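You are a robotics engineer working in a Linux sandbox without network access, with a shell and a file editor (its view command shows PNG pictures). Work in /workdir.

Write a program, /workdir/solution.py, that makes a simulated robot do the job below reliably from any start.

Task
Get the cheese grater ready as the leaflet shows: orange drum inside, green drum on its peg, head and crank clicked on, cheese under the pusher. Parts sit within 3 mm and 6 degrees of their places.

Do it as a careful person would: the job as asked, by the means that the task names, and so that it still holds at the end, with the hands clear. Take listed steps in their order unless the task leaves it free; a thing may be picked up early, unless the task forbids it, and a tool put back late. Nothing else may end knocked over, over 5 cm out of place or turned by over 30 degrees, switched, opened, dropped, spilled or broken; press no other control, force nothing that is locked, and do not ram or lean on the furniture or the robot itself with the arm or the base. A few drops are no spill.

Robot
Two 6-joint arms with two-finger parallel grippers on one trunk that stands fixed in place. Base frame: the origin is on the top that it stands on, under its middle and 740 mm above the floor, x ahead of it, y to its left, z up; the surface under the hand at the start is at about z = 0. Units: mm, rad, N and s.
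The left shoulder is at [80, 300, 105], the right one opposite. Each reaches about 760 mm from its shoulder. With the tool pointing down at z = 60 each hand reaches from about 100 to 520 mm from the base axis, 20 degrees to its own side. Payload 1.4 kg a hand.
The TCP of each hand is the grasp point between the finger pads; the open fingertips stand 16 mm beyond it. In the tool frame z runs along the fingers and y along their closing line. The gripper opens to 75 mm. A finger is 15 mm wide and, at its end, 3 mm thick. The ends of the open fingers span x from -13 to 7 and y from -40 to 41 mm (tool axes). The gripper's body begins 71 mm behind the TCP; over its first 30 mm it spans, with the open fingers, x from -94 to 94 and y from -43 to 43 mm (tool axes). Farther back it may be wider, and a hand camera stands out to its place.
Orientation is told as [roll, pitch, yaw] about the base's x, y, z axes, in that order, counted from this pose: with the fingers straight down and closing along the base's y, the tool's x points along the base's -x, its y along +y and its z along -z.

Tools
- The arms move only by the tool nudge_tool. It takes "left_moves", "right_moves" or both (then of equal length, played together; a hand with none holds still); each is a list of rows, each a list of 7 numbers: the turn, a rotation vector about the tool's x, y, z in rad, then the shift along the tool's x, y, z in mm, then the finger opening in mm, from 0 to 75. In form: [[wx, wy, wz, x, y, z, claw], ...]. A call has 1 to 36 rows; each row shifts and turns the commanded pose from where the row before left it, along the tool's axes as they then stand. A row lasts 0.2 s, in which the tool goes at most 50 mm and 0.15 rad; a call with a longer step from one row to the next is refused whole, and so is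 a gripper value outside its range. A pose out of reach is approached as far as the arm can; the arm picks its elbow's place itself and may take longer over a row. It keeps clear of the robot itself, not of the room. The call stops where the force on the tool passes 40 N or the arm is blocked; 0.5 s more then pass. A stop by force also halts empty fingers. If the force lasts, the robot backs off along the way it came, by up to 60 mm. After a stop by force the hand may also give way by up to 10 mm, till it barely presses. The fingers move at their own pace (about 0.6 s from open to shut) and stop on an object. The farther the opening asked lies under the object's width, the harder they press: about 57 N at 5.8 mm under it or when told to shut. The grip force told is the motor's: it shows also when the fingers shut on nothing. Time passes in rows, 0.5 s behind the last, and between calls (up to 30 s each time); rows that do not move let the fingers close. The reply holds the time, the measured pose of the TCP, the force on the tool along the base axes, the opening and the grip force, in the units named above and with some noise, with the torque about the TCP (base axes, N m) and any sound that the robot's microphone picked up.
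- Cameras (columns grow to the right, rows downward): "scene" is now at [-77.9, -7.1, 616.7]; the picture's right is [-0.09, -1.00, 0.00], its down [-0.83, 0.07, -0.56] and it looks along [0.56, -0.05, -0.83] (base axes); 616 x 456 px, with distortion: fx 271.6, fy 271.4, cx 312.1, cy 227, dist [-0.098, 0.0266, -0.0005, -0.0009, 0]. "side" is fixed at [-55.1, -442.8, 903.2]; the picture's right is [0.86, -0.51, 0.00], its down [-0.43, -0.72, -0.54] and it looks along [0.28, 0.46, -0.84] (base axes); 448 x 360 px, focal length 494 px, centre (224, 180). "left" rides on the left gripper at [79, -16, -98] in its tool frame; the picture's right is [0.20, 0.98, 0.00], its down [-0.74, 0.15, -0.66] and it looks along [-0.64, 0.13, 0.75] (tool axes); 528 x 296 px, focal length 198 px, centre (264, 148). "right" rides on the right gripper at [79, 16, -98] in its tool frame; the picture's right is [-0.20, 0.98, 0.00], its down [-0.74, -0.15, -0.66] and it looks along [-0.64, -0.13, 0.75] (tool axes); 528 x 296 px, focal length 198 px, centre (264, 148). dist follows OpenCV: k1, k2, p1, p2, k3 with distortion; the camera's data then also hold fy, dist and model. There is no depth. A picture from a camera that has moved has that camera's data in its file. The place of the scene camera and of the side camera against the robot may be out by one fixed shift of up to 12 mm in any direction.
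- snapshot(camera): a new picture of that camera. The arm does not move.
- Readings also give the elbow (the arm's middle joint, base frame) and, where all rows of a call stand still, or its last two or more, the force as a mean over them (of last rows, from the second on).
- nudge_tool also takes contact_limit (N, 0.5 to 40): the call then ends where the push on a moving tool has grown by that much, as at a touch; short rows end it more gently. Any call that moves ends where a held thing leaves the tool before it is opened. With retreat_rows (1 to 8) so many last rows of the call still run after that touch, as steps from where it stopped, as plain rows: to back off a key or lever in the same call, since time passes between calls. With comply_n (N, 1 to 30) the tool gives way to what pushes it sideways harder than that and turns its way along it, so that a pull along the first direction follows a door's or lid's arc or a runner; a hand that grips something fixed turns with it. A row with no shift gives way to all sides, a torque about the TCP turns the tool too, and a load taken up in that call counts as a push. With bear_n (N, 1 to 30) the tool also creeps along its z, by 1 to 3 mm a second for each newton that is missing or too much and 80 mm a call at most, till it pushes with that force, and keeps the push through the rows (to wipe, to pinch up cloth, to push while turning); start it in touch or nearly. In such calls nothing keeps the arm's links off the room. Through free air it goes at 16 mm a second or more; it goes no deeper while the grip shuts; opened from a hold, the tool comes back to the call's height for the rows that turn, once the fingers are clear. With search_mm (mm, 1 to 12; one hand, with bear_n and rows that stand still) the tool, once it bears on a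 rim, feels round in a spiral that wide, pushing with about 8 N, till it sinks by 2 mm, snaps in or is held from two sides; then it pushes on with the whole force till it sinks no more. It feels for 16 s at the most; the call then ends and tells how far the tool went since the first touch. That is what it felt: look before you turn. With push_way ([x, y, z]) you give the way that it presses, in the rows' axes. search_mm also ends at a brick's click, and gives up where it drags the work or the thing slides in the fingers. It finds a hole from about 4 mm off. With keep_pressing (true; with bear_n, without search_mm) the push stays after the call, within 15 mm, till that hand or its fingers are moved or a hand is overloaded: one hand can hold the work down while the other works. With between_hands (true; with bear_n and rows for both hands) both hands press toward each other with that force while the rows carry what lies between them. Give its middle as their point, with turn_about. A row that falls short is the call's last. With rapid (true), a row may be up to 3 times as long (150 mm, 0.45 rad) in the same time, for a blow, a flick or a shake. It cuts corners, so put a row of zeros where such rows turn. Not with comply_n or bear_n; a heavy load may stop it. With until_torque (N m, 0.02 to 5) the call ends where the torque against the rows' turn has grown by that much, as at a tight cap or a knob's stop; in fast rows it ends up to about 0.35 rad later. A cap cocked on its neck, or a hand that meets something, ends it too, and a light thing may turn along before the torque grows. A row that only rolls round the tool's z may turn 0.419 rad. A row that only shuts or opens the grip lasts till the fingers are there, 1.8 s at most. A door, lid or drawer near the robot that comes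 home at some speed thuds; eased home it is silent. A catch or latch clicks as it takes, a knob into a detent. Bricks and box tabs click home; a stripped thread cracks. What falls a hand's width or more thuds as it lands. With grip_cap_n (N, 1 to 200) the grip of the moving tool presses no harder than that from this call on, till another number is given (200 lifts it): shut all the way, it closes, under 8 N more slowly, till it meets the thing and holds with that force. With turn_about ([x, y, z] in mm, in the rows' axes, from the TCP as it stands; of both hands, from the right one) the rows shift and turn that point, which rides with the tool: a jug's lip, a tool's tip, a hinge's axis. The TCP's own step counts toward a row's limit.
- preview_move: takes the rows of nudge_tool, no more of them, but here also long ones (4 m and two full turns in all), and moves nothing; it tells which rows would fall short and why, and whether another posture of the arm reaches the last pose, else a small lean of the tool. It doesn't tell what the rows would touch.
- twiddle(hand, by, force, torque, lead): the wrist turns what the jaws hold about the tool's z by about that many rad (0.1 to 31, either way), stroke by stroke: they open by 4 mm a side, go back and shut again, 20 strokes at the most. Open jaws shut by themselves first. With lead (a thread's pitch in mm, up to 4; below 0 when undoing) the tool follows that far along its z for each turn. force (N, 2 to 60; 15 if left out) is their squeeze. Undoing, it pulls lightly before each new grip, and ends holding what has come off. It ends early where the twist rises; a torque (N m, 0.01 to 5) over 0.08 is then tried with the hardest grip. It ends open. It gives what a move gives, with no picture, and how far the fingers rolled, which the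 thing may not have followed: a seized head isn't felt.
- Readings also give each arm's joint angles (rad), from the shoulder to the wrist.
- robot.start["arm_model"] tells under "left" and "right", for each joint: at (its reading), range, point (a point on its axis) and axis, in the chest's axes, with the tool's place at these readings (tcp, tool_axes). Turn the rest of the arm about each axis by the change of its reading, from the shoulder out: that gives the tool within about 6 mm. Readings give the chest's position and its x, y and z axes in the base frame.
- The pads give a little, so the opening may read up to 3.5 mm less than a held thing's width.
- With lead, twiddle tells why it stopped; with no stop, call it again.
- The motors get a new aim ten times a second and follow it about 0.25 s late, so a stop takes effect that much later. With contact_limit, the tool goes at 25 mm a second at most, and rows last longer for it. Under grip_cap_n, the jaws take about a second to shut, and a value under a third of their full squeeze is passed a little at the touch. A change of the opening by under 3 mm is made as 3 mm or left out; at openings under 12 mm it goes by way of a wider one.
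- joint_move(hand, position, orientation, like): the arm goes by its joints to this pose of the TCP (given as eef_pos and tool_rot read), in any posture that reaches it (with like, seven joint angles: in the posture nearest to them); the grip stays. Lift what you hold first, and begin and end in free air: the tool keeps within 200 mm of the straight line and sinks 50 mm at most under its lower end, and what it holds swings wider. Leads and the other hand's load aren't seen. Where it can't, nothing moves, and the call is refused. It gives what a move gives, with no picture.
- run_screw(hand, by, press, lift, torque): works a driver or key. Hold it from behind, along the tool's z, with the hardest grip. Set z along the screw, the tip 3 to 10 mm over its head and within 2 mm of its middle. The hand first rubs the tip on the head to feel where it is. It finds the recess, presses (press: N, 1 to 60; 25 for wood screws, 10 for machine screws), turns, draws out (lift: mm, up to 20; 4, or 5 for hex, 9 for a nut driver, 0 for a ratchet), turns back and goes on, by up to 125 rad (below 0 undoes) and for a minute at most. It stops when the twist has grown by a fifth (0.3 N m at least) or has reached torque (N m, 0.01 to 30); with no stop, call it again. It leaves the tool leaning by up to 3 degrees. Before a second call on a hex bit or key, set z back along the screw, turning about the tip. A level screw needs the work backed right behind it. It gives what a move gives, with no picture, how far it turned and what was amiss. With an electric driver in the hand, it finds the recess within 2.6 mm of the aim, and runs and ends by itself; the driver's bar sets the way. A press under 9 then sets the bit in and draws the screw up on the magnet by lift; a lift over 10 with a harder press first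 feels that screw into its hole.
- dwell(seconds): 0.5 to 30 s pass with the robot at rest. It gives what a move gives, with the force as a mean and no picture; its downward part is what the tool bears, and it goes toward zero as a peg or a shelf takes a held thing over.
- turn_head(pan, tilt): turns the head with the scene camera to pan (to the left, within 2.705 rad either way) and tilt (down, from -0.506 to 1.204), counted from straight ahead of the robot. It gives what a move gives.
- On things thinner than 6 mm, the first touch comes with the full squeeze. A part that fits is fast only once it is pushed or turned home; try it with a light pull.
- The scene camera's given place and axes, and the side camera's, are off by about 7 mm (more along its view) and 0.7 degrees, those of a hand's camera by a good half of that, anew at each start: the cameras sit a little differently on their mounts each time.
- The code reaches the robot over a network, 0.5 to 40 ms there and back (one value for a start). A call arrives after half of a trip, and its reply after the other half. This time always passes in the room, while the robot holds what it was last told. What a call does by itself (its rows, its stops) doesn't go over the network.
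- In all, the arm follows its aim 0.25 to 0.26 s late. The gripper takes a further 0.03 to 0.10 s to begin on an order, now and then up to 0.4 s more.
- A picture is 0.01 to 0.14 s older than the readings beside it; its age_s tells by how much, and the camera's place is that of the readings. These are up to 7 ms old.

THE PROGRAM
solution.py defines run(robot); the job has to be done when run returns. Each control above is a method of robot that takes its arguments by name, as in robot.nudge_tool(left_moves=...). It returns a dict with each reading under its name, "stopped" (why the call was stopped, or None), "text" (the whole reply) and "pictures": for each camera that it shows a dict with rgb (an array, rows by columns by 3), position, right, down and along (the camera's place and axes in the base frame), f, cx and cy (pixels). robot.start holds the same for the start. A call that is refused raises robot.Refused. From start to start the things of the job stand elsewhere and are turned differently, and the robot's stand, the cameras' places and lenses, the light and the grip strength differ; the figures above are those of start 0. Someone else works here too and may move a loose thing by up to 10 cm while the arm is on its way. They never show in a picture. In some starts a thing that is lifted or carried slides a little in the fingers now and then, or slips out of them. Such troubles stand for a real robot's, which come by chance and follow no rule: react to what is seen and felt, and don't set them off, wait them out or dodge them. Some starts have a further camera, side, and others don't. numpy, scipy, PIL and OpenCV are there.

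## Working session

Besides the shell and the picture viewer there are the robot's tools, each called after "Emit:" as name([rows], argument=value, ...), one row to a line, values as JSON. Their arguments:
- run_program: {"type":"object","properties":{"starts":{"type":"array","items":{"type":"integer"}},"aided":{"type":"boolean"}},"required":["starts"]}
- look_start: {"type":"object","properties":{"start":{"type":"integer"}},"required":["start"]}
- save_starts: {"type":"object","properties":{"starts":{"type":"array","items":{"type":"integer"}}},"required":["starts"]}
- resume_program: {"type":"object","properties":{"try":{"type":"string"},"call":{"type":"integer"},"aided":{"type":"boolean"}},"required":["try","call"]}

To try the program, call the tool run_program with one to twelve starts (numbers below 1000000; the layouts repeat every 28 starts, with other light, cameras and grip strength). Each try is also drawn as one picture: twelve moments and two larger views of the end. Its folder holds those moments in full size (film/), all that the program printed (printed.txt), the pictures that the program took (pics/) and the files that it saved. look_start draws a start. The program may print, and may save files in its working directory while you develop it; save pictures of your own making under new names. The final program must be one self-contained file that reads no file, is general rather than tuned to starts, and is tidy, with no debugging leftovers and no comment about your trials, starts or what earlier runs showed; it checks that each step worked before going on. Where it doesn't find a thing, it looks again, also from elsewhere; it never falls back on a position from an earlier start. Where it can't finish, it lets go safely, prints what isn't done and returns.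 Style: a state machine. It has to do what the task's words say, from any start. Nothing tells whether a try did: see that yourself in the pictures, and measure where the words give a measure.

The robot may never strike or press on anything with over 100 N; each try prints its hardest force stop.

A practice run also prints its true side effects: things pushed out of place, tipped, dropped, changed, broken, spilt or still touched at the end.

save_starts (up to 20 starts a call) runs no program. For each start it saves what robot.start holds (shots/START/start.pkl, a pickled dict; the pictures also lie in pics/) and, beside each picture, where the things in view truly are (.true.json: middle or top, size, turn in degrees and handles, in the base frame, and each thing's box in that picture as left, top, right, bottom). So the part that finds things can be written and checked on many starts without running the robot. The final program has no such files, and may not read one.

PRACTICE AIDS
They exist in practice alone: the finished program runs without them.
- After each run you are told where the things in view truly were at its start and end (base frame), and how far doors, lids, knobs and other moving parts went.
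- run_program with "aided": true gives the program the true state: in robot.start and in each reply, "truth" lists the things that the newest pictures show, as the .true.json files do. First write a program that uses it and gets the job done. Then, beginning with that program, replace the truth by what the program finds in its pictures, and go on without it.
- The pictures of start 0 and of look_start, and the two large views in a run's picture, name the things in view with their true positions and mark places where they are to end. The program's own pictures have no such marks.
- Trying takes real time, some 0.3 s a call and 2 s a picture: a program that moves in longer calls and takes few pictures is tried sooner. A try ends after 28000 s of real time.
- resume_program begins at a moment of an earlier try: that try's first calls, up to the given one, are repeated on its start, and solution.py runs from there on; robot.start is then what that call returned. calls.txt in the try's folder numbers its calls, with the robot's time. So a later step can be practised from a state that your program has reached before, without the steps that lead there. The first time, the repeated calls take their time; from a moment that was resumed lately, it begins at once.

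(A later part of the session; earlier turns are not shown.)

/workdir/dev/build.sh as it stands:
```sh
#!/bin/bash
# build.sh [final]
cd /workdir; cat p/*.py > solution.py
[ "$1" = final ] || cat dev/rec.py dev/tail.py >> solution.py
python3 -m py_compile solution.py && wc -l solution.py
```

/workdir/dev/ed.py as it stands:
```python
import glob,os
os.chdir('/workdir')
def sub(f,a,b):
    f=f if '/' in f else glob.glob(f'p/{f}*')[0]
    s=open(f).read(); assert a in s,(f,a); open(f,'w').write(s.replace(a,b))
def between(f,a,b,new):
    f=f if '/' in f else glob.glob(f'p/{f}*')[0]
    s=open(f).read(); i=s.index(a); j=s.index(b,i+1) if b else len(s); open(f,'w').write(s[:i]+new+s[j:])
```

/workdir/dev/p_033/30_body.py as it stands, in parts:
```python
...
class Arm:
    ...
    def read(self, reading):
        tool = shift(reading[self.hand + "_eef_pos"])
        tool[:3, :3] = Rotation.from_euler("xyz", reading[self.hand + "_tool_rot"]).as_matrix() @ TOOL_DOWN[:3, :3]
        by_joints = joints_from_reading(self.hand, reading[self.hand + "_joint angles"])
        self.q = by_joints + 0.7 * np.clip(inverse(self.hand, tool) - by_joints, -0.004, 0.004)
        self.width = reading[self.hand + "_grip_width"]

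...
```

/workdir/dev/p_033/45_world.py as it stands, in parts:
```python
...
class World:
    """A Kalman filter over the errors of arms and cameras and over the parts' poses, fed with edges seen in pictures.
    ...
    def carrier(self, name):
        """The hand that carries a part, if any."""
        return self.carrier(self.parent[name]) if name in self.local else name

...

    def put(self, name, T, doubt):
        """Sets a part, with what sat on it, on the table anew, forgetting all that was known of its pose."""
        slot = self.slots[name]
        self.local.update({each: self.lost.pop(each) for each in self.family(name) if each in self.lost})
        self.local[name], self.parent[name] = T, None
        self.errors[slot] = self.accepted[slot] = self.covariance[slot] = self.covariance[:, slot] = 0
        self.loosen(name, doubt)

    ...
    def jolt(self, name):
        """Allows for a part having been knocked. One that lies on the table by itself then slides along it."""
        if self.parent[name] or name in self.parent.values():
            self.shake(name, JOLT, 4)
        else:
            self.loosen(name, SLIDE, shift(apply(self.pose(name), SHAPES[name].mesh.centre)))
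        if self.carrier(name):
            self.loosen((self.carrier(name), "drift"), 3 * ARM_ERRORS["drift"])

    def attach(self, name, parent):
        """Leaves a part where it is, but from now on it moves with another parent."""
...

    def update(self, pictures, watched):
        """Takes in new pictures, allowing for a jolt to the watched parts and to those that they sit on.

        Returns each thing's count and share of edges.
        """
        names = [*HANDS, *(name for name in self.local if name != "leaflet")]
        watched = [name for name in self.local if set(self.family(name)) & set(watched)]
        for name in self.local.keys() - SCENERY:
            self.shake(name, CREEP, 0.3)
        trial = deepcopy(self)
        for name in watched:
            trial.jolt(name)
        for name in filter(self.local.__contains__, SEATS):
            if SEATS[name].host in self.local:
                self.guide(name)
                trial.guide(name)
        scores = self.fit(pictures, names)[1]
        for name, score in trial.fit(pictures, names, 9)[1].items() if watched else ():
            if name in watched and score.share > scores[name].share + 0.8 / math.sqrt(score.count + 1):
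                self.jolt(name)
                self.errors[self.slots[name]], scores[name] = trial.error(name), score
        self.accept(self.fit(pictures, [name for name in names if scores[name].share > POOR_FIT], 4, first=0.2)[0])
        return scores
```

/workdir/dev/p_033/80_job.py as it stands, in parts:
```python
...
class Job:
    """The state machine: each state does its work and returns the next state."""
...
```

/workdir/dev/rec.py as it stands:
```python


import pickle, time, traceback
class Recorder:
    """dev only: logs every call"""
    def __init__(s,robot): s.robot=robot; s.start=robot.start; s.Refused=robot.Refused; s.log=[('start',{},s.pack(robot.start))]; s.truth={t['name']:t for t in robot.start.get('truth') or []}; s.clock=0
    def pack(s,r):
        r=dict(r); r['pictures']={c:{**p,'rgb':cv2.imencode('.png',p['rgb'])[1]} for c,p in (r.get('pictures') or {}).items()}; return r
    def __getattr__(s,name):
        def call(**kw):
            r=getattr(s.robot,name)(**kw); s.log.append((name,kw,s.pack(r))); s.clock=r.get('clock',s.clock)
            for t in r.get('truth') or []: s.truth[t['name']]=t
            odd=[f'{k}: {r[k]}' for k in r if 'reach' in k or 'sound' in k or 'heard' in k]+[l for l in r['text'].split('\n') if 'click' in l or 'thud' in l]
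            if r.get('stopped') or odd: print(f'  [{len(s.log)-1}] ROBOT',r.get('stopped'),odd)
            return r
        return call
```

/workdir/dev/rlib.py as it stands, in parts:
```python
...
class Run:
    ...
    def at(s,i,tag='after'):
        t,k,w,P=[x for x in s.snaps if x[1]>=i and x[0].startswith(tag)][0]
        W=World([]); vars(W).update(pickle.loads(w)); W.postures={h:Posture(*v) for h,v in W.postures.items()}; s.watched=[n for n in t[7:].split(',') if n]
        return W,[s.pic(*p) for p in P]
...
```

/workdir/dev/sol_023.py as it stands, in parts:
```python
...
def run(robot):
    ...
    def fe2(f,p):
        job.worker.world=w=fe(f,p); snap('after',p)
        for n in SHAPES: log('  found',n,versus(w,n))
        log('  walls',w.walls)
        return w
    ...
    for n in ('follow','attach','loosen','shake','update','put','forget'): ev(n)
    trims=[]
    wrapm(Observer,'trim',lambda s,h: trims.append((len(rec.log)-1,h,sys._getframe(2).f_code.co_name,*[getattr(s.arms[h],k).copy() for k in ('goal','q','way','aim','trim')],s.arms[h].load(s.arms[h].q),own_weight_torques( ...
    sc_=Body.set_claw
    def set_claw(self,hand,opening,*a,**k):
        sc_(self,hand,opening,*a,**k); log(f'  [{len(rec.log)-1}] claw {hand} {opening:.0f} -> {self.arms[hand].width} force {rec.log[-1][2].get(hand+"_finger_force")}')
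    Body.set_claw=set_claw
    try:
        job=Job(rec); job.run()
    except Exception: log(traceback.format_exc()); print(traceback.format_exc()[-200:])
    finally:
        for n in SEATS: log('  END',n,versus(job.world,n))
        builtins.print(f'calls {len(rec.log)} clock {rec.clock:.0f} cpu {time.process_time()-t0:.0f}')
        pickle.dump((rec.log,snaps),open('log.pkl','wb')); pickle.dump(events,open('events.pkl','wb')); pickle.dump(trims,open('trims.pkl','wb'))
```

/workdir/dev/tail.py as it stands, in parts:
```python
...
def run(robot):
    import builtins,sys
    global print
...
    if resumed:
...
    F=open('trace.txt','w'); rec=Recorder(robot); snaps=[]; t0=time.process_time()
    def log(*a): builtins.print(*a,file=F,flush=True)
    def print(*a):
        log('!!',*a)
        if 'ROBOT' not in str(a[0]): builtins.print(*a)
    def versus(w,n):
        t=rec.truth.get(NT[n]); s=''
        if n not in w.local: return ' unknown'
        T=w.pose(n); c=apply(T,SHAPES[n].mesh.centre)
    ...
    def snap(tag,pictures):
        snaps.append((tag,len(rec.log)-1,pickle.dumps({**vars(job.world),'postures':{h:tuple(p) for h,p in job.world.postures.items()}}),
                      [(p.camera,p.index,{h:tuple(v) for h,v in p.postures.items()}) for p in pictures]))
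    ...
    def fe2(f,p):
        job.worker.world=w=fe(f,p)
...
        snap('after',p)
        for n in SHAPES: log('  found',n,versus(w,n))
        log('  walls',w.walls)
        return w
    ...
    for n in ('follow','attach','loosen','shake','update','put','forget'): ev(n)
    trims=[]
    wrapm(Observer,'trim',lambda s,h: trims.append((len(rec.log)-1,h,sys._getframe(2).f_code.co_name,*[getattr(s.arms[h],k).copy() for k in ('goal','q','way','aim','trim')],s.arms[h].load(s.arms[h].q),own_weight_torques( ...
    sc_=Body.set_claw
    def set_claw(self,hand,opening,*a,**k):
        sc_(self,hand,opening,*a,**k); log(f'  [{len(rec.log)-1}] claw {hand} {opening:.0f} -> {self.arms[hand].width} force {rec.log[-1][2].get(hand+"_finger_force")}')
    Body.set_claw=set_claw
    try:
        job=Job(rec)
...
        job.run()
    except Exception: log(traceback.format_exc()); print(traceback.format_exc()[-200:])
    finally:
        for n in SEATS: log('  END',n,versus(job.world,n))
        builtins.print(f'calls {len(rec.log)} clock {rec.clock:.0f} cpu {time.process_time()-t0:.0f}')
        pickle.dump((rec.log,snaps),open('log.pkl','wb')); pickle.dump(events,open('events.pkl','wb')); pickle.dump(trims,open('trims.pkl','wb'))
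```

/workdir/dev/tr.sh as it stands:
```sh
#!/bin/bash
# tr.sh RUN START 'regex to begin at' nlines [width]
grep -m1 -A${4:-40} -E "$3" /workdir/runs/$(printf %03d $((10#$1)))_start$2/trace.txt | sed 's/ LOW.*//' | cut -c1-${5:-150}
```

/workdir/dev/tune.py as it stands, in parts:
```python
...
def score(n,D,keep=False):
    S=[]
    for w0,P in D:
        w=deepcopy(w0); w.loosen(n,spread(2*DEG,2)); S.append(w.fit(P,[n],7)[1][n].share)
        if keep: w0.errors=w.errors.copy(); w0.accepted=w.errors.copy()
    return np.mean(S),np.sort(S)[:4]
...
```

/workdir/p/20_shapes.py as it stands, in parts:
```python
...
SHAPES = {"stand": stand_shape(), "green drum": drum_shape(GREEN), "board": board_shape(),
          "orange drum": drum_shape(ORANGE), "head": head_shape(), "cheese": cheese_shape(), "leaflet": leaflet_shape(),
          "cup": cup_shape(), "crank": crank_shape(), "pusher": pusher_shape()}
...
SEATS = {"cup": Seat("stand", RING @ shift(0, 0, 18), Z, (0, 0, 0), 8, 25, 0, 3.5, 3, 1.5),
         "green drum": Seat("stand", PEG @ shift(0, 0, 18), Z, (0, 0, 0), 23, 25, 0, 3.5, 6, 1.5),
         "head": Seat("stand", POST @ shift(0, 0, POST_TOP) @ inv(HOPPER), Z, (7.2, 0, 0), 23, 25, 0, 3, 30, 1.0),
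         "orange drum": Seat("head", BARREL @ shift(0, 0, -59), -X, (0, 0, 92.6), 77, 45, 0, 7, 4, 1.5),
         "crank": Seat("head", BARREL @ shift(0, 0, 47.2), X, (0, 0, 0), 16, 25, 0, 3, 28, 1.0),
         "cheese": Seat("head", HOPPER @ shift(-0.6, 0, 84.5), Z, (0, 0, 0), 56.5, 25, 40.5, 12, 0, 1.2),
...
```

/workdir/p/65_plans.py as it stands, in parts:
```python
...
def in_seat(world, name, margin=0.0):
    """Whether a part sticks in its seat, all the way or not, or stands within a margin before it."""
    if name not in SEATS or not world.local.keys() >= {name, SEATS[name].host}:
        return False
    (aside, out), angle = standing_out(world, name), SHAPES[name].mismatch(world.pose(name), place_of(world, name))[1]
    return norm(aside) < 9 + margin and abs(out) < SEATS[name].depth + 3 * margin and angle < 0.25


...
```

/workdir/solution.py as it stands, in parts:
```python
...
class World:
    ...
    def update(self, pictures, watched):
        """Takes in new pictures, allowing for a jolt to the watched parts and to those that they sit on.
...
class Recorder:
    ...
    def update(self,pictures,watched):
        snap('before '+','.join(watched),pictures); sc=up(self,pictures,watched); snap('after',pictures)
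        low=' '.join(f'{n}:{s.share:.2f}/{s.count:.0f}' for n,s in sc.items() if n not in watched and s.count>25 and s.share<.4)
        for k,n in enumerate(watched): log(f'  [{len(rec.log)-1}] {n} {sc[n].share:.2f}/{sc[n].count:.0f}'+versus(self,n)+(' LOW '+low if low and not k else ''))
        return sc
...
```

```bash
cd /workdir; python3 - <<'E'
s=open('dev/tail.py').read()
if 'resumed' not in s:
    s=s.replace("    F=open('trace.txt','w');","""    resumed=robot.start['clock']>1
    if resumed:
        robot.start['pictures']={}
        for c in ('scene','right','left','side'):
            with suppress(Exception): robot.start['pictures'][c]=robot.snapshot(camera=c)['pictures'][c]
    F=open('trace.txt','w');""")
    s=s.replace("        job.worker.world=w=fe(f,p); snap('after',p)\n","""        job.worker.world=w=fe(f,p)
        for n in SEATS if resumed else ():
            if in_seat(w,n):
                w.attach(n,SEATS[n].host)
                if n=='head': job.worker.locked.add(n)
        snap('after',p)
""")
    s=s.replace("        job=Job(rec); job.run()","        job=Job(rec)\n        if resumed: job.rise=job.survey\n        job.run()")
    open('dev/tail.py','w').write(s)
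E
bash dev/build.sh; sed -n '92,97p' runs/033_start125/calls.txt; sed -n '548,555p' runs/032_start110/calls.txt
```

```text
2424 solution.py
92 234.0 s snapshot
93 237.6 s nudge_tool
94 237.6 s snapshot
95 237.7 s snapshot
96 237.7 s snapshot
97 250.9 s nudge_tool
548 1046.1 s nudge_tool
549 1046.1 s snapshot
550 1049.9 s nudge_tool
551 1049.9 s snapshot
552 1049.9 s snapshot
553 1049.9 s snapshot
554 1060.2 s nudge_tool
555 1068.0 s nudge_tool
```

Emit:
resume_program(try="033_start125", call=93, aided=true)

```text
start 125: the program ran to its end; ended at 951 s after 467 calls; force stops 0; side effects: none; picture: runs/034_start125/film.png
truly, at the start (base frame, mm): grater stand middle [296.0, -148.0, 66.0], turned -89.0 degrees; catch cup middle [354.0, 61.0, 41.0], turned 103.0 degrees; coarse drum middle [275.0, 172.0, 73.0], turned 126.0 degrees; fine drum middle [361.0, -344.0, 73.0], turned -93.0 degrees; cheddar cube middle [366.0, -467.0, 30.0], turned 99.0 degrees; food pusher middle [416.0, 279.0, 21.0], turned -3.0 degrees; grater head middle [187.0, 6.0, 83.0], turned -12.0 degrees; grater crank middle [247.0, -345.0, 35.0], turned -125.0 degrees; short beech board middle [316.0, -147.0, 6.0], turned -89.0 degrees; cheese grater leaflet middle [601.0, -185.0, 133.0], turned -85.0 degrees
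truly, at the end (base frame, mm): grater stand middle [302.0, -25.0, 66.0], turned -103.0 degrees; catch cup middle [279.0, 29.0, 59.0], turned 99.0 degrees; coarse drum middle [260.0, -50.0, 155.0], turned 167.0 degrees; fine drum middle [344.0, -72.0, 91.0], turned -47.0 degrees; cheddar cube middle [258.0, -55.0, 200.0], turned 167.0 degrees; food pusher middle [258.0, -57.0, 250.0], turned -104.0 degrees; grater head middle [260.0, -50.0, 168.0], turned -103.0 degrees; grater crank middle [243.0, -117.0, 124.0], turned 166.0 degrees; short beech board middle [316.0, -147.0, 6.0], turned -89.0 degrees
The grater is ready.
calls 464 clock 951 cpu 122
```

Emit:
resume_program(try="032_start110", call=550, aided=true)

```text
start 110: the program ran to its end; ended at 2123 s after 346 calls; force stops 0; side effects: none; picture: runs/035_start110/film.png
truly, at the start (base frame, mm): grater stand middle [283.0, -119.0, 66.0], turned -8.0 degrees; catch cup middle [404.0, 67.0, 41.0], turned -92.0 degrees; coarse drum middle [206.0, 212.0, 73.0], turned 86.0 degrees; fine drum middle [366.0, -280.0, 73.0], turned -10.0 degrees; cheddar cube middle [250.0, -417.0, 30.0], turned 134.0 degrees; food pusher middle [535.0, 232.0, 21.0], turned -56.0 degrees; grater head middle [352.0, 384.0, 43.0], turned 37.0 degrees; grater crank middle [198.0, -256.0, 35.0], turned -173.0 degrees; short beech board middle [326.0, -120.0, 6.0], turned -92.0 degrees; cheese grater leaflet middle [615.0, -120.0, 133.0], turned -91.0 degrees; long beech board middle [305.0, -125.0, -154.0], turned -90.0 degrees
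truly, at the end (base frame, mm): grater stand middle [321.0, 5.0, 66.0], turned -104.0 degrees; catch cup middle [299.0, 60.0, 59.0], turned -121.0 degrees; coarse drum middle [279.0, -20.0, 155.0], turned -22.0 degrees; fine drum middle [365.0, -41.0, 91.0], turned 35.0 degrees; cheddar cube middle [249.0, -417.0, 30.0], turned 134.0 degrees; food pusher middle [535.0, 232.0, 21.0], turned -56.0 degrees; grater head middle [279.0, -18.0, 168.0], turned -105.0 degrees; grater crank middle [315.0, -288.0, 25.0], turned 68.0 degrees; short beech board middle [326.0, -120.0, 6.0], turned -92.0 degrees
survey: not found: head, orange drum, stand
survey: not found: green drum, head, orange drum, stand
survey: not found: cup, green drum, head, orange drum, stand
survey: not found: green drum, head, orange drum, stand
survey: not found: green drum, head, orange drum, stand
survey: not found: green drum, head, orange drum, stand
survey: not found: cup, green drum, head, orange drum, stand
survey: not found: green drum, head, orange drum, stand
survey: not found: cup, green drum, head, orange drum, stand
survey: not found: green drum, head, orange drum, stand
survey: not found: green drum, head, orange drum, stand
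Not done: cup, green drum, head, orange drum, crank, cheese, pusher
calls 343 clock 2123 cpu 531
```

```bash
cd /workdir/dev; python3 - <<'E'
from rlib import *
import base64,zlib
R=Run(32,110); x=[x for x in R.snaps if x[1]>=553 and x[0].startswith('before')][0]
d=pickle.loads(x[2]); d.pop('postures')
s=open('/workdir/solution.py').read()
s=s.replace("        if resumed: job.rise=job.survey\n","        job.rise=job.survey; import base64,zlib; vars(job.world).update(pickle.loads(zlib.decompress(base64.b64decode(STATE)))); job.worker.locked.add('head')\n")
open('/workdir/solution.py','w').write(s+'\nSTATE=%r\n'%base64.b64encode(zlib.compress(pickle.dumps(d))))
E
```

```text
(no output)
```

Emit:
resume_program(try="032_start110", call=550, aided=true)

```text
start 110: the program ran to its end; ended at 1552 s after 312 calls; force stops 0; side effects: none; picture: runs/036_start110/film.png
truly, at the start (base frame, mm): grater stand middle [283.0, -119.0, 66.0], turned -8.0 degrees; catch cup middle [404.0, 67.0, 41.0], turned -92.0 degrees; coarse drum middle [206.0, 212.0, 73.0], turned 86.0 degrees; fine drum middle [366.0, -280.0, 73.0], turned -10.0 degrees; cheddar cube middle [250.0, -417.0, 30.0], turned 134.0 degrees; food pusher middle [535.0, 232.0, 21.0], turned -56.0 degrees; grater head middle [352.0, 384.0, 43.0], turned 37.0 degrees; grater crank middle [198.0, -256.0, 35.0], turned -173.0 degrees; short beech board middle [326.0, -120.0, 6.0], turned -92.0 degrees; cheese grater leaflet middle [615.0, -120.0, 133.0], turned -91.0 degrees; long beech board middle [305.0, -125.0, -154.0], turned -90.0 degrees
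truly, at the end (base frame, mm): grater stand middle [321.0, 5.0, 66.0], turned -104.0 degrees; catch cup middle [299.0, 60.0, 59.0], turned -121.0 degrees; coarse drum middle [279.0, -20.0, 155.0], turned -13.0 degrees; fine drum middle [365.0, -41.0, 91.0], turned 35.0 degrees; cheddar cube middle [277.0, -26.0, 200.0], turned -16.0 degrees; food pusher middle [279.0, -26.0, 250.0], turned -105.0 degrees; grater head middle [279.0, -19.0, 168.0], turned -105.0 degrees; grater crank middle [262.0, -87.0, 124.0], turned -12.0 degrees; short beech board middle [326.0, -120.0, 6.0], turned -92.0 degrees
release: the crank is not where it was
The grater is ready.
calls 309 clock 1552 cpu 71
```

```bash
cd /workdir; bash dev/build.sh; grep -E '^(TAKE|!!|SURVEY)' runs/036_start110/trace.txt | cut -c1-170; bash dev/tr.sh 36 110 '^TAKE' 22 130
```

```text
2424 solution.py
SURVEY [0] t=0 cpu=0
TAKE [30] t=1121 cpu=14 crank right seated=False cost 0.3 w17 at(45.1 0.0 -5.0) z(-0.1 0.0 -1.0)->(0.5 -0.3 -0.9) (296.8 -326.9 37.2)->(284.0 -320.5 35.9)
!! release: the crank is not where it was
SURVEY [53] t=1154 cpu=16
TAKE [84] t=1225 cpu=29 crank right seated=False cost 16.7 w22 at(65.3 9.0 28.0) z(0.0 -0.0 -1.0)->(-0.0 -0.0 -1.0) (266.3 -312.4 24.5)->(324.1 -531.2 13.0)
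TAKE [104] t=1260 cpu=33 crank right seated=False cost 9.9 w22 at(65.3 6.4 34.4) z(0.6 0.4 -0.7)->(0.0 0.7 -0.7) (326.1 -531.5 13.1)->(306.6 -210.0 12.0)
TAKE [128] t=1295 cpu=35 crank right seated=True cost 2.7 w26 at(-1.9 0.0 20.3) z(-0.2 0.0 -1.0)->(0.2 0.9 -0.2) (306.1 -207.8 13.4)->(262.9 -67.2 157.3)
!!   [187] ROBOT None ['heard: snap']
TAKE [203] t=1412 cpu=55 cheese right seated=True cost 0.4 w36 at(-7.7 0.0 37.4) z(0.5 0.4 -0.8)->(0.2 0.7 -0.6) (256.9 -408.1 31.7)->(272.3 -27.7 182.7)
TAKE [243] t=1466 cpu=62 pusher left seated=False cost 4.9 w52 at(0.0 3.9 57.3) z(0.2 0.1 -1.0)->(0.0 -0.3 -1.0) (503.6 211.3 20.0)->(425.0 332.1 18.7)
TAKE [267] t=1501 cpu=65 pusher left seated=True cost 0.6 w52 at(0.0 3.5 60.0) z(0.0 0.4 -0.9)->(0.8 -0.2 -0.5) (424.1 332.2 21.4)->(272.4 -29.3 218.5)
!! The grater is ready.
TAKE [30] t=1121 cpu=14 crank right seated=False cost 0.3 w17 at(45.1 0.0 -5.0) z(-0.1 0.0 -1.0)->(0.5 -0.3 -0.9) (296.8 -326.9 37
  [32] crank 0.82/152 err(-5.8 -3.6 1.0) dyaw 0.2 tilt 160.6/159
  [34] crank 0.80/209 err(-5.7 -3.7 0.9) dyaw 0.1 tilt 160.9/159
  [35] claw right 0 -> 17.1 force 56.8
  [37] crank 0.74/151 err(-5.4 -4.8 1.3) dyaw -0.3 tilt 162.0/160
SET_ASIDE [37] t=1139 cpu=14
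  [39] crank 0.78/144 err(-5.7 -4.5 1.4) dyaw -1.5 tilt 142.8/142
  [41] crank 0.73/148 err(-5.9 -3.8 1.2) dyaw -0.8 tilt 142.2/141
RELEASE [42] t=1146 cpu=15
  [44] claw right 21 -> 20.9 force 0.1
  [45] claw right 39 -> 39.1 force 0.0
  [48] crank 0.16/148 err(7.5 -8.1 5.8) dyaw -6.7 tilt 141.7/88
  [52] crank 0.20/258 err(7.6 -8.2 5.8) dyaw -6.7 tilt 141.7/88
!! release: the crank is not where it was
RECOVER [52] t=1152 cpu=16
SURVEY [53] t=1154 cpu=16
  [84] green drum 0.63/888 aside(0.2 -0.1 -0.0) out 1.0 ang 0.0 TRUE(1.0 1.0 0.5) err(-5.3 -4.3 0.8) dyaw 0.0 tilt 0.4/0
  [84] crank 0.31/475 err(7.6 -8.2 5.7) dyaw -6.7 tilt 141.7/88
  [84] cheese 0.92/155 err(-5.1 -3.5 1.4) dyaw -0.1 tilt 0.5/0
  [84] cup 0.79/714 aside(0.6 -0.3 -0.0) out 0.4 ang 0.1 TRUE(0.7 -0.4 0.0) err(-4.9 -3.1 1.2) dyaw 0.0 tilt 0.5/0
  [84] head 0.80/1605 aside(-0.0 -0.2 0.0) out -0.6 ang 0.7 TRUE(0.2 -0.6 0.1) err(-4.3 -3.0 0.2) dyaw 0.4 tilt 0.3/0
  [84] stand 0.79/1111 err(-4.8 -3.2 0.6) dyaw 0.1 tilt 0.4/0
  [84] orange drum 0.73/461 aside(0.1 -0.0 0.0) out -0.5 ang 0.5 TRUE(0.4 0.4 -1.7) err(-4.9 -3.9 1.7) dyaw 0.0 tilt 89.5/90
```

```bash
cd /workdir; cp p/* dev/p_033/; bash dev/ends.sh 33 | cut -c1-190; cd dev; cat > /tmp/B.py <<'E'
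def _m(k):
    import textwrap
    s=open('/workdir/p/45_world.py').read(); s=textwrap.dedent(s[s.index('    def update('):]).replace('+ 0.8 /',f'+ ({k} if name in self.parent.values() or self.parent[name] in SHAPES else 0.8) /')
    d={}; exec(s,globals(),d); World.update=d['update']
E
time Q=1 timeout 570 bash cmpv.sh 33 106,112,117,118,119,120,121,122,123 gre,hea,ora,pus 'pass' "exec(open('/tmp/B.py').read()); _m(1.6)"
```

```text
106: cup(0.6 -1.0 0.0)0.2 gre(-0.8 -0.8 0.5)0.3 hea(-0.2 -0.9 0.1)3.3 ora(0.3 0.5 -0.7)0.2 cra(0.6 0.7 -2.1)0.6 che(0.4 -0.5 0.0)0.0 pus(1.5 -1.0 -0.2)3.9  lineups 7
110: cup(-0.3 -1.4 0.0)0.1 gre(-0.0 0.0 0.5)0.1 hea(1.2 -0.6 0.1)0.5 ora(-0.6 0.4 -1.7)0.2 cra(1.2 -0.2 -1.1)1.8 che(-0.3 -0.6 0.0)0.0 pus(-1.1 1.0 -0.2)3.4  lineups 7
112: cup(-0.4 -1.0 0.0)0.2 gre(0.2 -0.8 0.5)0.2 hea(-0.2 -0.9 0.1)1.8 ora(0.3 1.5 -1.7)0.6 cra(-0.4 1.7 -2.1)0.3 che(-2.6 -2.5 0.0)0.1 pus(-1.5 -1.0 -0.2)1.3  lineups 7
117: cup(0.6 -1.0 0.0)0.0 gre(0.2 1.2 0.5)0.4 hea(0.8 -0.9 0.1)0.5 ora(0.3 0.5 -1.7)0.5 cra(0.8 0.4 -1.1)0.7 che(-0.5 1.4 0.0)0.3 pus(1.6 0.0 -0.2)2.6  lineups 7
118: cup(0.6 -0.0 0.0)0.3 gre(0.2 0.2 0.5)0.2 hea(-0.2 0.1 0.1)0.3 ora(0.3 -0.5 -1.7)0.1 cra(0.8 -0.6 -1.1)1.5 che(-0.5 0.4 0.0)0.1 pus(1.6 -1.0 -0.2)5.3  lineups 7
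119: cup(1.6 -0.0 0.0)0.3 gre(1.2 1.2 0.5)0.2 hea(0.8 0.1 0.1)0.4 ora(0.4 2.5 -1.7)0.5 cra(1.0 2.1 -1.1)0.5 che(-0.4 0.4 0.0)0.1 pus(0.7 -0.0 -0.2)1.8  lineups 7
120: cup(0.6 -0.0 0.0)0.5 gre(1.2 1.2 0.5)0.3 hea(-0.2 -0.9 0.1)0.9 ora(0.4 0.5 -1.7)0.2 cra(1.0 0.1 -1.1)0.4 che(-0.4 -0.6 0.0)0.0 pus(0.7 1.0 -0.2)1.8  lineups 7
121: cup(-0.3 -1.4 0.0)0.2 gre(1.0 0.0 0.5)0.2 hea(0.2 -1.6 0.1)1.0 ora(0.3 0.5 -1.7)0.2 cra(-1.4 0.7 -2.1)1.4 che(-0.6 4.5 0.0)0.0 pus(-0.5 -1.0 -0.2)0.5  lineups 7
122: cup(-0.4 -1.0 0.0)0.4 gre(1.2 0.2 0.5)0.3 hea(0.8 -0.9 0.1)0.6 ora(-0.6 0.5 -1.7)0.3 cra(-1.0 0.1 -1.1)0.9 che(-0.4 2.4 0.0)0.1 pus(-1.3 -0.0 -0.2)1.1  lineups 7
123: cup(0.6 -0.0 0.0)0.3 gre(0.2 0.2 0.5)0.1 hea(-0.2 0.1 0.1)1.1 ora(0.3 1.5 -1.7)0.4 cra(0.6 0.7 -1.1)1.3 che(-0.6 -0.5 0.0)0.2 pus(-1.5 -1.0 -0.2)2.0  lineups 7
124: cup(1.6 -1.0 0.0)0.3 gre(0.2 -0.8 0.5)0.1 hea(0.8 -0.9 0.1)0.7 ora(0.3 1.5 -1.7)0.4 cra(0.8 0.4 -1.1)1.1 che(1.5 -0.6 0.0)0.2 pus(2.6 0.0 -0.2)1.0  lineups 7
125:   END cup  err(4.1 -0.3 1.2) d   END green drum  err(5.0 0.7    END head  err(4.5 0.3 0.9) d   END orange drum  err(6.8 0.9   END crank  err(4.6 0.5 0.9)    END cheese  err(4.9 0.6 1.3)
== pass
green drum   mouth,inside,after,tilt,hosttilt,aside,ang: mean [0.8 0.9 0.4 0.7 0.2 0.5 0.6] max [1.1 1.3 0.8 0.9 0.4 1.5 0.8]
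head         mouth,inside,after,tilt,hosttilt,aside,ang: mean [0.7 1.5 1.  0.4 0.3 0.5 0.6] max [1.3 2.4 1.5 0.6 0.7 0.8 1.1]
orange drum  mouth,inside,after,tilt,hosttilt,aside,ang: mean [1.2 1.7 1.3 0.5 0.3 0.4 0.5] max [2.  2.8 1.9 0.9 0.5 1.3 0.8]
pusher       mouth,inside,after,tilt,hosttilt,aside,ang: mean [0.8 1.  0.7 1.  0.4 1.1 2.5] max [1.6 1.8 1.7 3.1 0.6 2.4 5.7]
== exec(open('/tmp/B.py').read()); _m(1.6)
green drum   mouth,inside,after,tilt,hosttilt,aside,ang: mean [0.8 0.9 0.4 0.7 0.2 0.5 0.6] max [1.1 1.3 0.8 0.9 0.4 1.5 0.8]
head         mouth,inside,after,tilt,hosttilt,aside,ang: mean [0.7 1.4 0.9 0.4 0.3 0.4 0.6] max [1.3 2.4 1.5 0.6 0.7 0.7 1.1]
orange drum  mouth,inside,after,tilt,hosttilt,aside,ang: mean [0.9 1.5 1.3 0.5 0.4 0.3 0.5] max [1.9 2.8 1.9 1.  0.7 0.7 0.8]
pusher       mouth,inside,after,tilt,hosttilt,aside,ang: mean [0.7 1.  0.7 1.  0.4 1.1 2.4] max [1.6 1.8 1.7 3.1 0.6 2.4 5.7]
real	3m25.096s
user	6m42.519s
sys	0m1.178s
```

```bash
cd /workdir; for p in pusher head crank 'green drum' cup 'orange drum' cheese; do echo -n "$p: "; cat runs/03[0-6]_*/trace.txt runs/02[7-9]_*/trace.txt | grep "END $p .*aside" | sed 's/.*tilt [0-9.]*\///' | sort -n | uniq -c | awk '{printf "%s°x%s ",$2,$1}'; echo; done; bash dev/tr.sh 33 118 'TAKE.*pusher.*seated=True' 40 140 | grep -E 'pusher|claw|^[A-Z]'; cd dev; N=$(grep -oE '\[[0-9]+\] pusher' ../runs/033_start118/trace.txt | tail -1 | grep -oE '[0-9]+'); OMP_NUM_THREADS=1 RAW=1.2 python3 rlib.py 33 118 $N:pusher:70
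```

```text
pusher: 0°x6 1°x20 2°x24 3°x20 4°x7 5°x1 
head: 0°x56 1°x25 2°x3 
crank: 89°x2 90°x65 91°x12 92°x1 
green drum: 0°x85 
cup: 0°x85 
orange drum: 89°x2 90°x67 91°x11 92°x1 
cheese: 0°x5 1°x12 2°x17 3°x11 4°x4 5°x1 90°x24 91°x5 93°x1 
TAKE [479] t=867 cpu=147 pusher left seated=True cost 0.5 w52 at(0.0 3.5 60.0) z(0.7 0.5 -0.5)->(0.8 -0.2 -0.5) (430.1 320.0 13.4)->(268.4 -
  [482] pusher 0.90/103 err(-7.4 -2.9 1.6) dyaw 0.4 tilt 1.2/0
  [484] pusher 0.59/129 err(-7.4 -2.8 1.4) dyaw 0.5 tilt 1.1/0
  [485] claw left 0 -> 51.0 force 57.0
  [487] pusher 0.70/127 err(-8.1 -3.0 2.1) dyaw 0.9 tilt 0.4/0
FIT [487] t=882 cpu=148
  [491] pusher 0.88/189 aside(1.2 1.0 -0.0) out 44.4 ang 0.8 TRUE(0.6 1.0 43.8) err(-6.9 -2.8 1.2) dyaw 0.6 tilt 0.7/1
  [494] pusher 0.88/189 aside(-0.7 -0.6 0.0) out 31.5 ang 0.6 TRUE(-0.4 -1.0 31.8) err(-7.5 -2.3 0.4) dyaw 0.4 tilt 0.2/0
  [497] pusher 0.85/150 aside(-2.4 -1.2 0.0) out 18.7 ang 0.8 TRUE(-1.4 -1.0 18.8) err(-7.8 -2.9 0.7) dyaw 0.4 tilt 0.7/1
  [500] pusher 0.85/130 aside(0.4 -0.2 0.0) out 6.6 ang 0.4 TRUE(0.6 0.0 6.8) err(-7.3 -2.8 0.7) dyaw 0.0 tilt 0.6/1
  [503] pusher 0.84/123 aside(0.2 -0.0 -0.0) out 3.4 ang 0.2 TRUE(0.6 0.0 3.8) err(-7.3 -2.9 0.6) dyaw -0.1 tilt 0.3/0
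RELEASE [503] t=904 cpu=152
  [505] claw left 56 -> 56.1 force 0.1
  [506] claw left 74 -> 74.1 force 0.1
  [509] pusher 0.65/121 aside(-2.4 0.9 -0.0) out -0.6 ang 5.3 TRUE(1.6 -1.0 -0.2) err(-8.2 -1.9 0.4) dyaw 0.2 tilt 5.3/2
CHOOSE [509] t=910 cpu=152
FINISH [509] t=910 cpu=152
REPORT [511] t=920 cpu=153
  END pusher  aside(-2.4 0.9 -0.0) out -0.6 ang 5.3 TRUE(1.6 -1.0 -0.2) err(-8.2 -1.9 0.4) dyaw 0.2 tilt 5.3/2
```

View /workdir/dev/v.png

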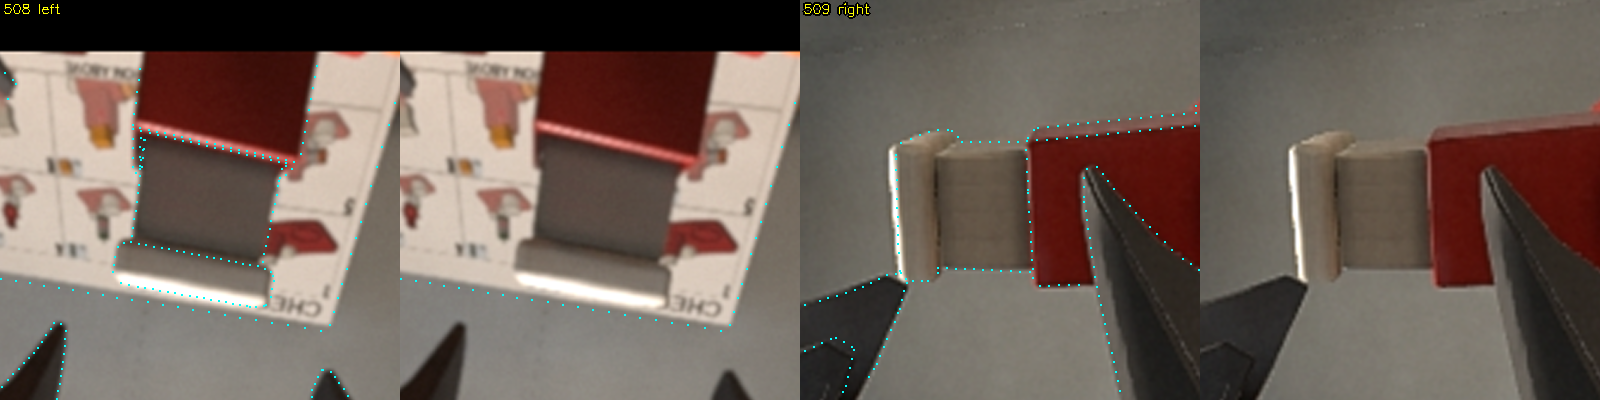

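```bash
cd /workdir/dev; python3 - <<'E'
from ed import *
sub('45','''            if name in watched and score.share > scores[name].share + 0.8 / math.sqrt(score.count + 1):
''','''            gain = (score.share - scores[name].share) * math.sqrt(score.count + 1)
            if name in watched and gain > (1.6 if self.is_joined(name) else 0.8):
''')
sub('45','''    def put(self, name, T, doubt):''','''    def is_joined(self, name):
        """Whether a part sits on another or bears one."""
        return self.parent[name] in SHAPES or name in self.parent.values()

    def put(self, name, T, doubt):''')
sub('45','''        if self.parent[name] or name in self.parent.values():
''','''        if self.carrier(name) or self.is_joined(name):
''')
E
cd ..; bash dev/build.sh; cp -r p dev/p_037
```

```text
2429 solution.py
```

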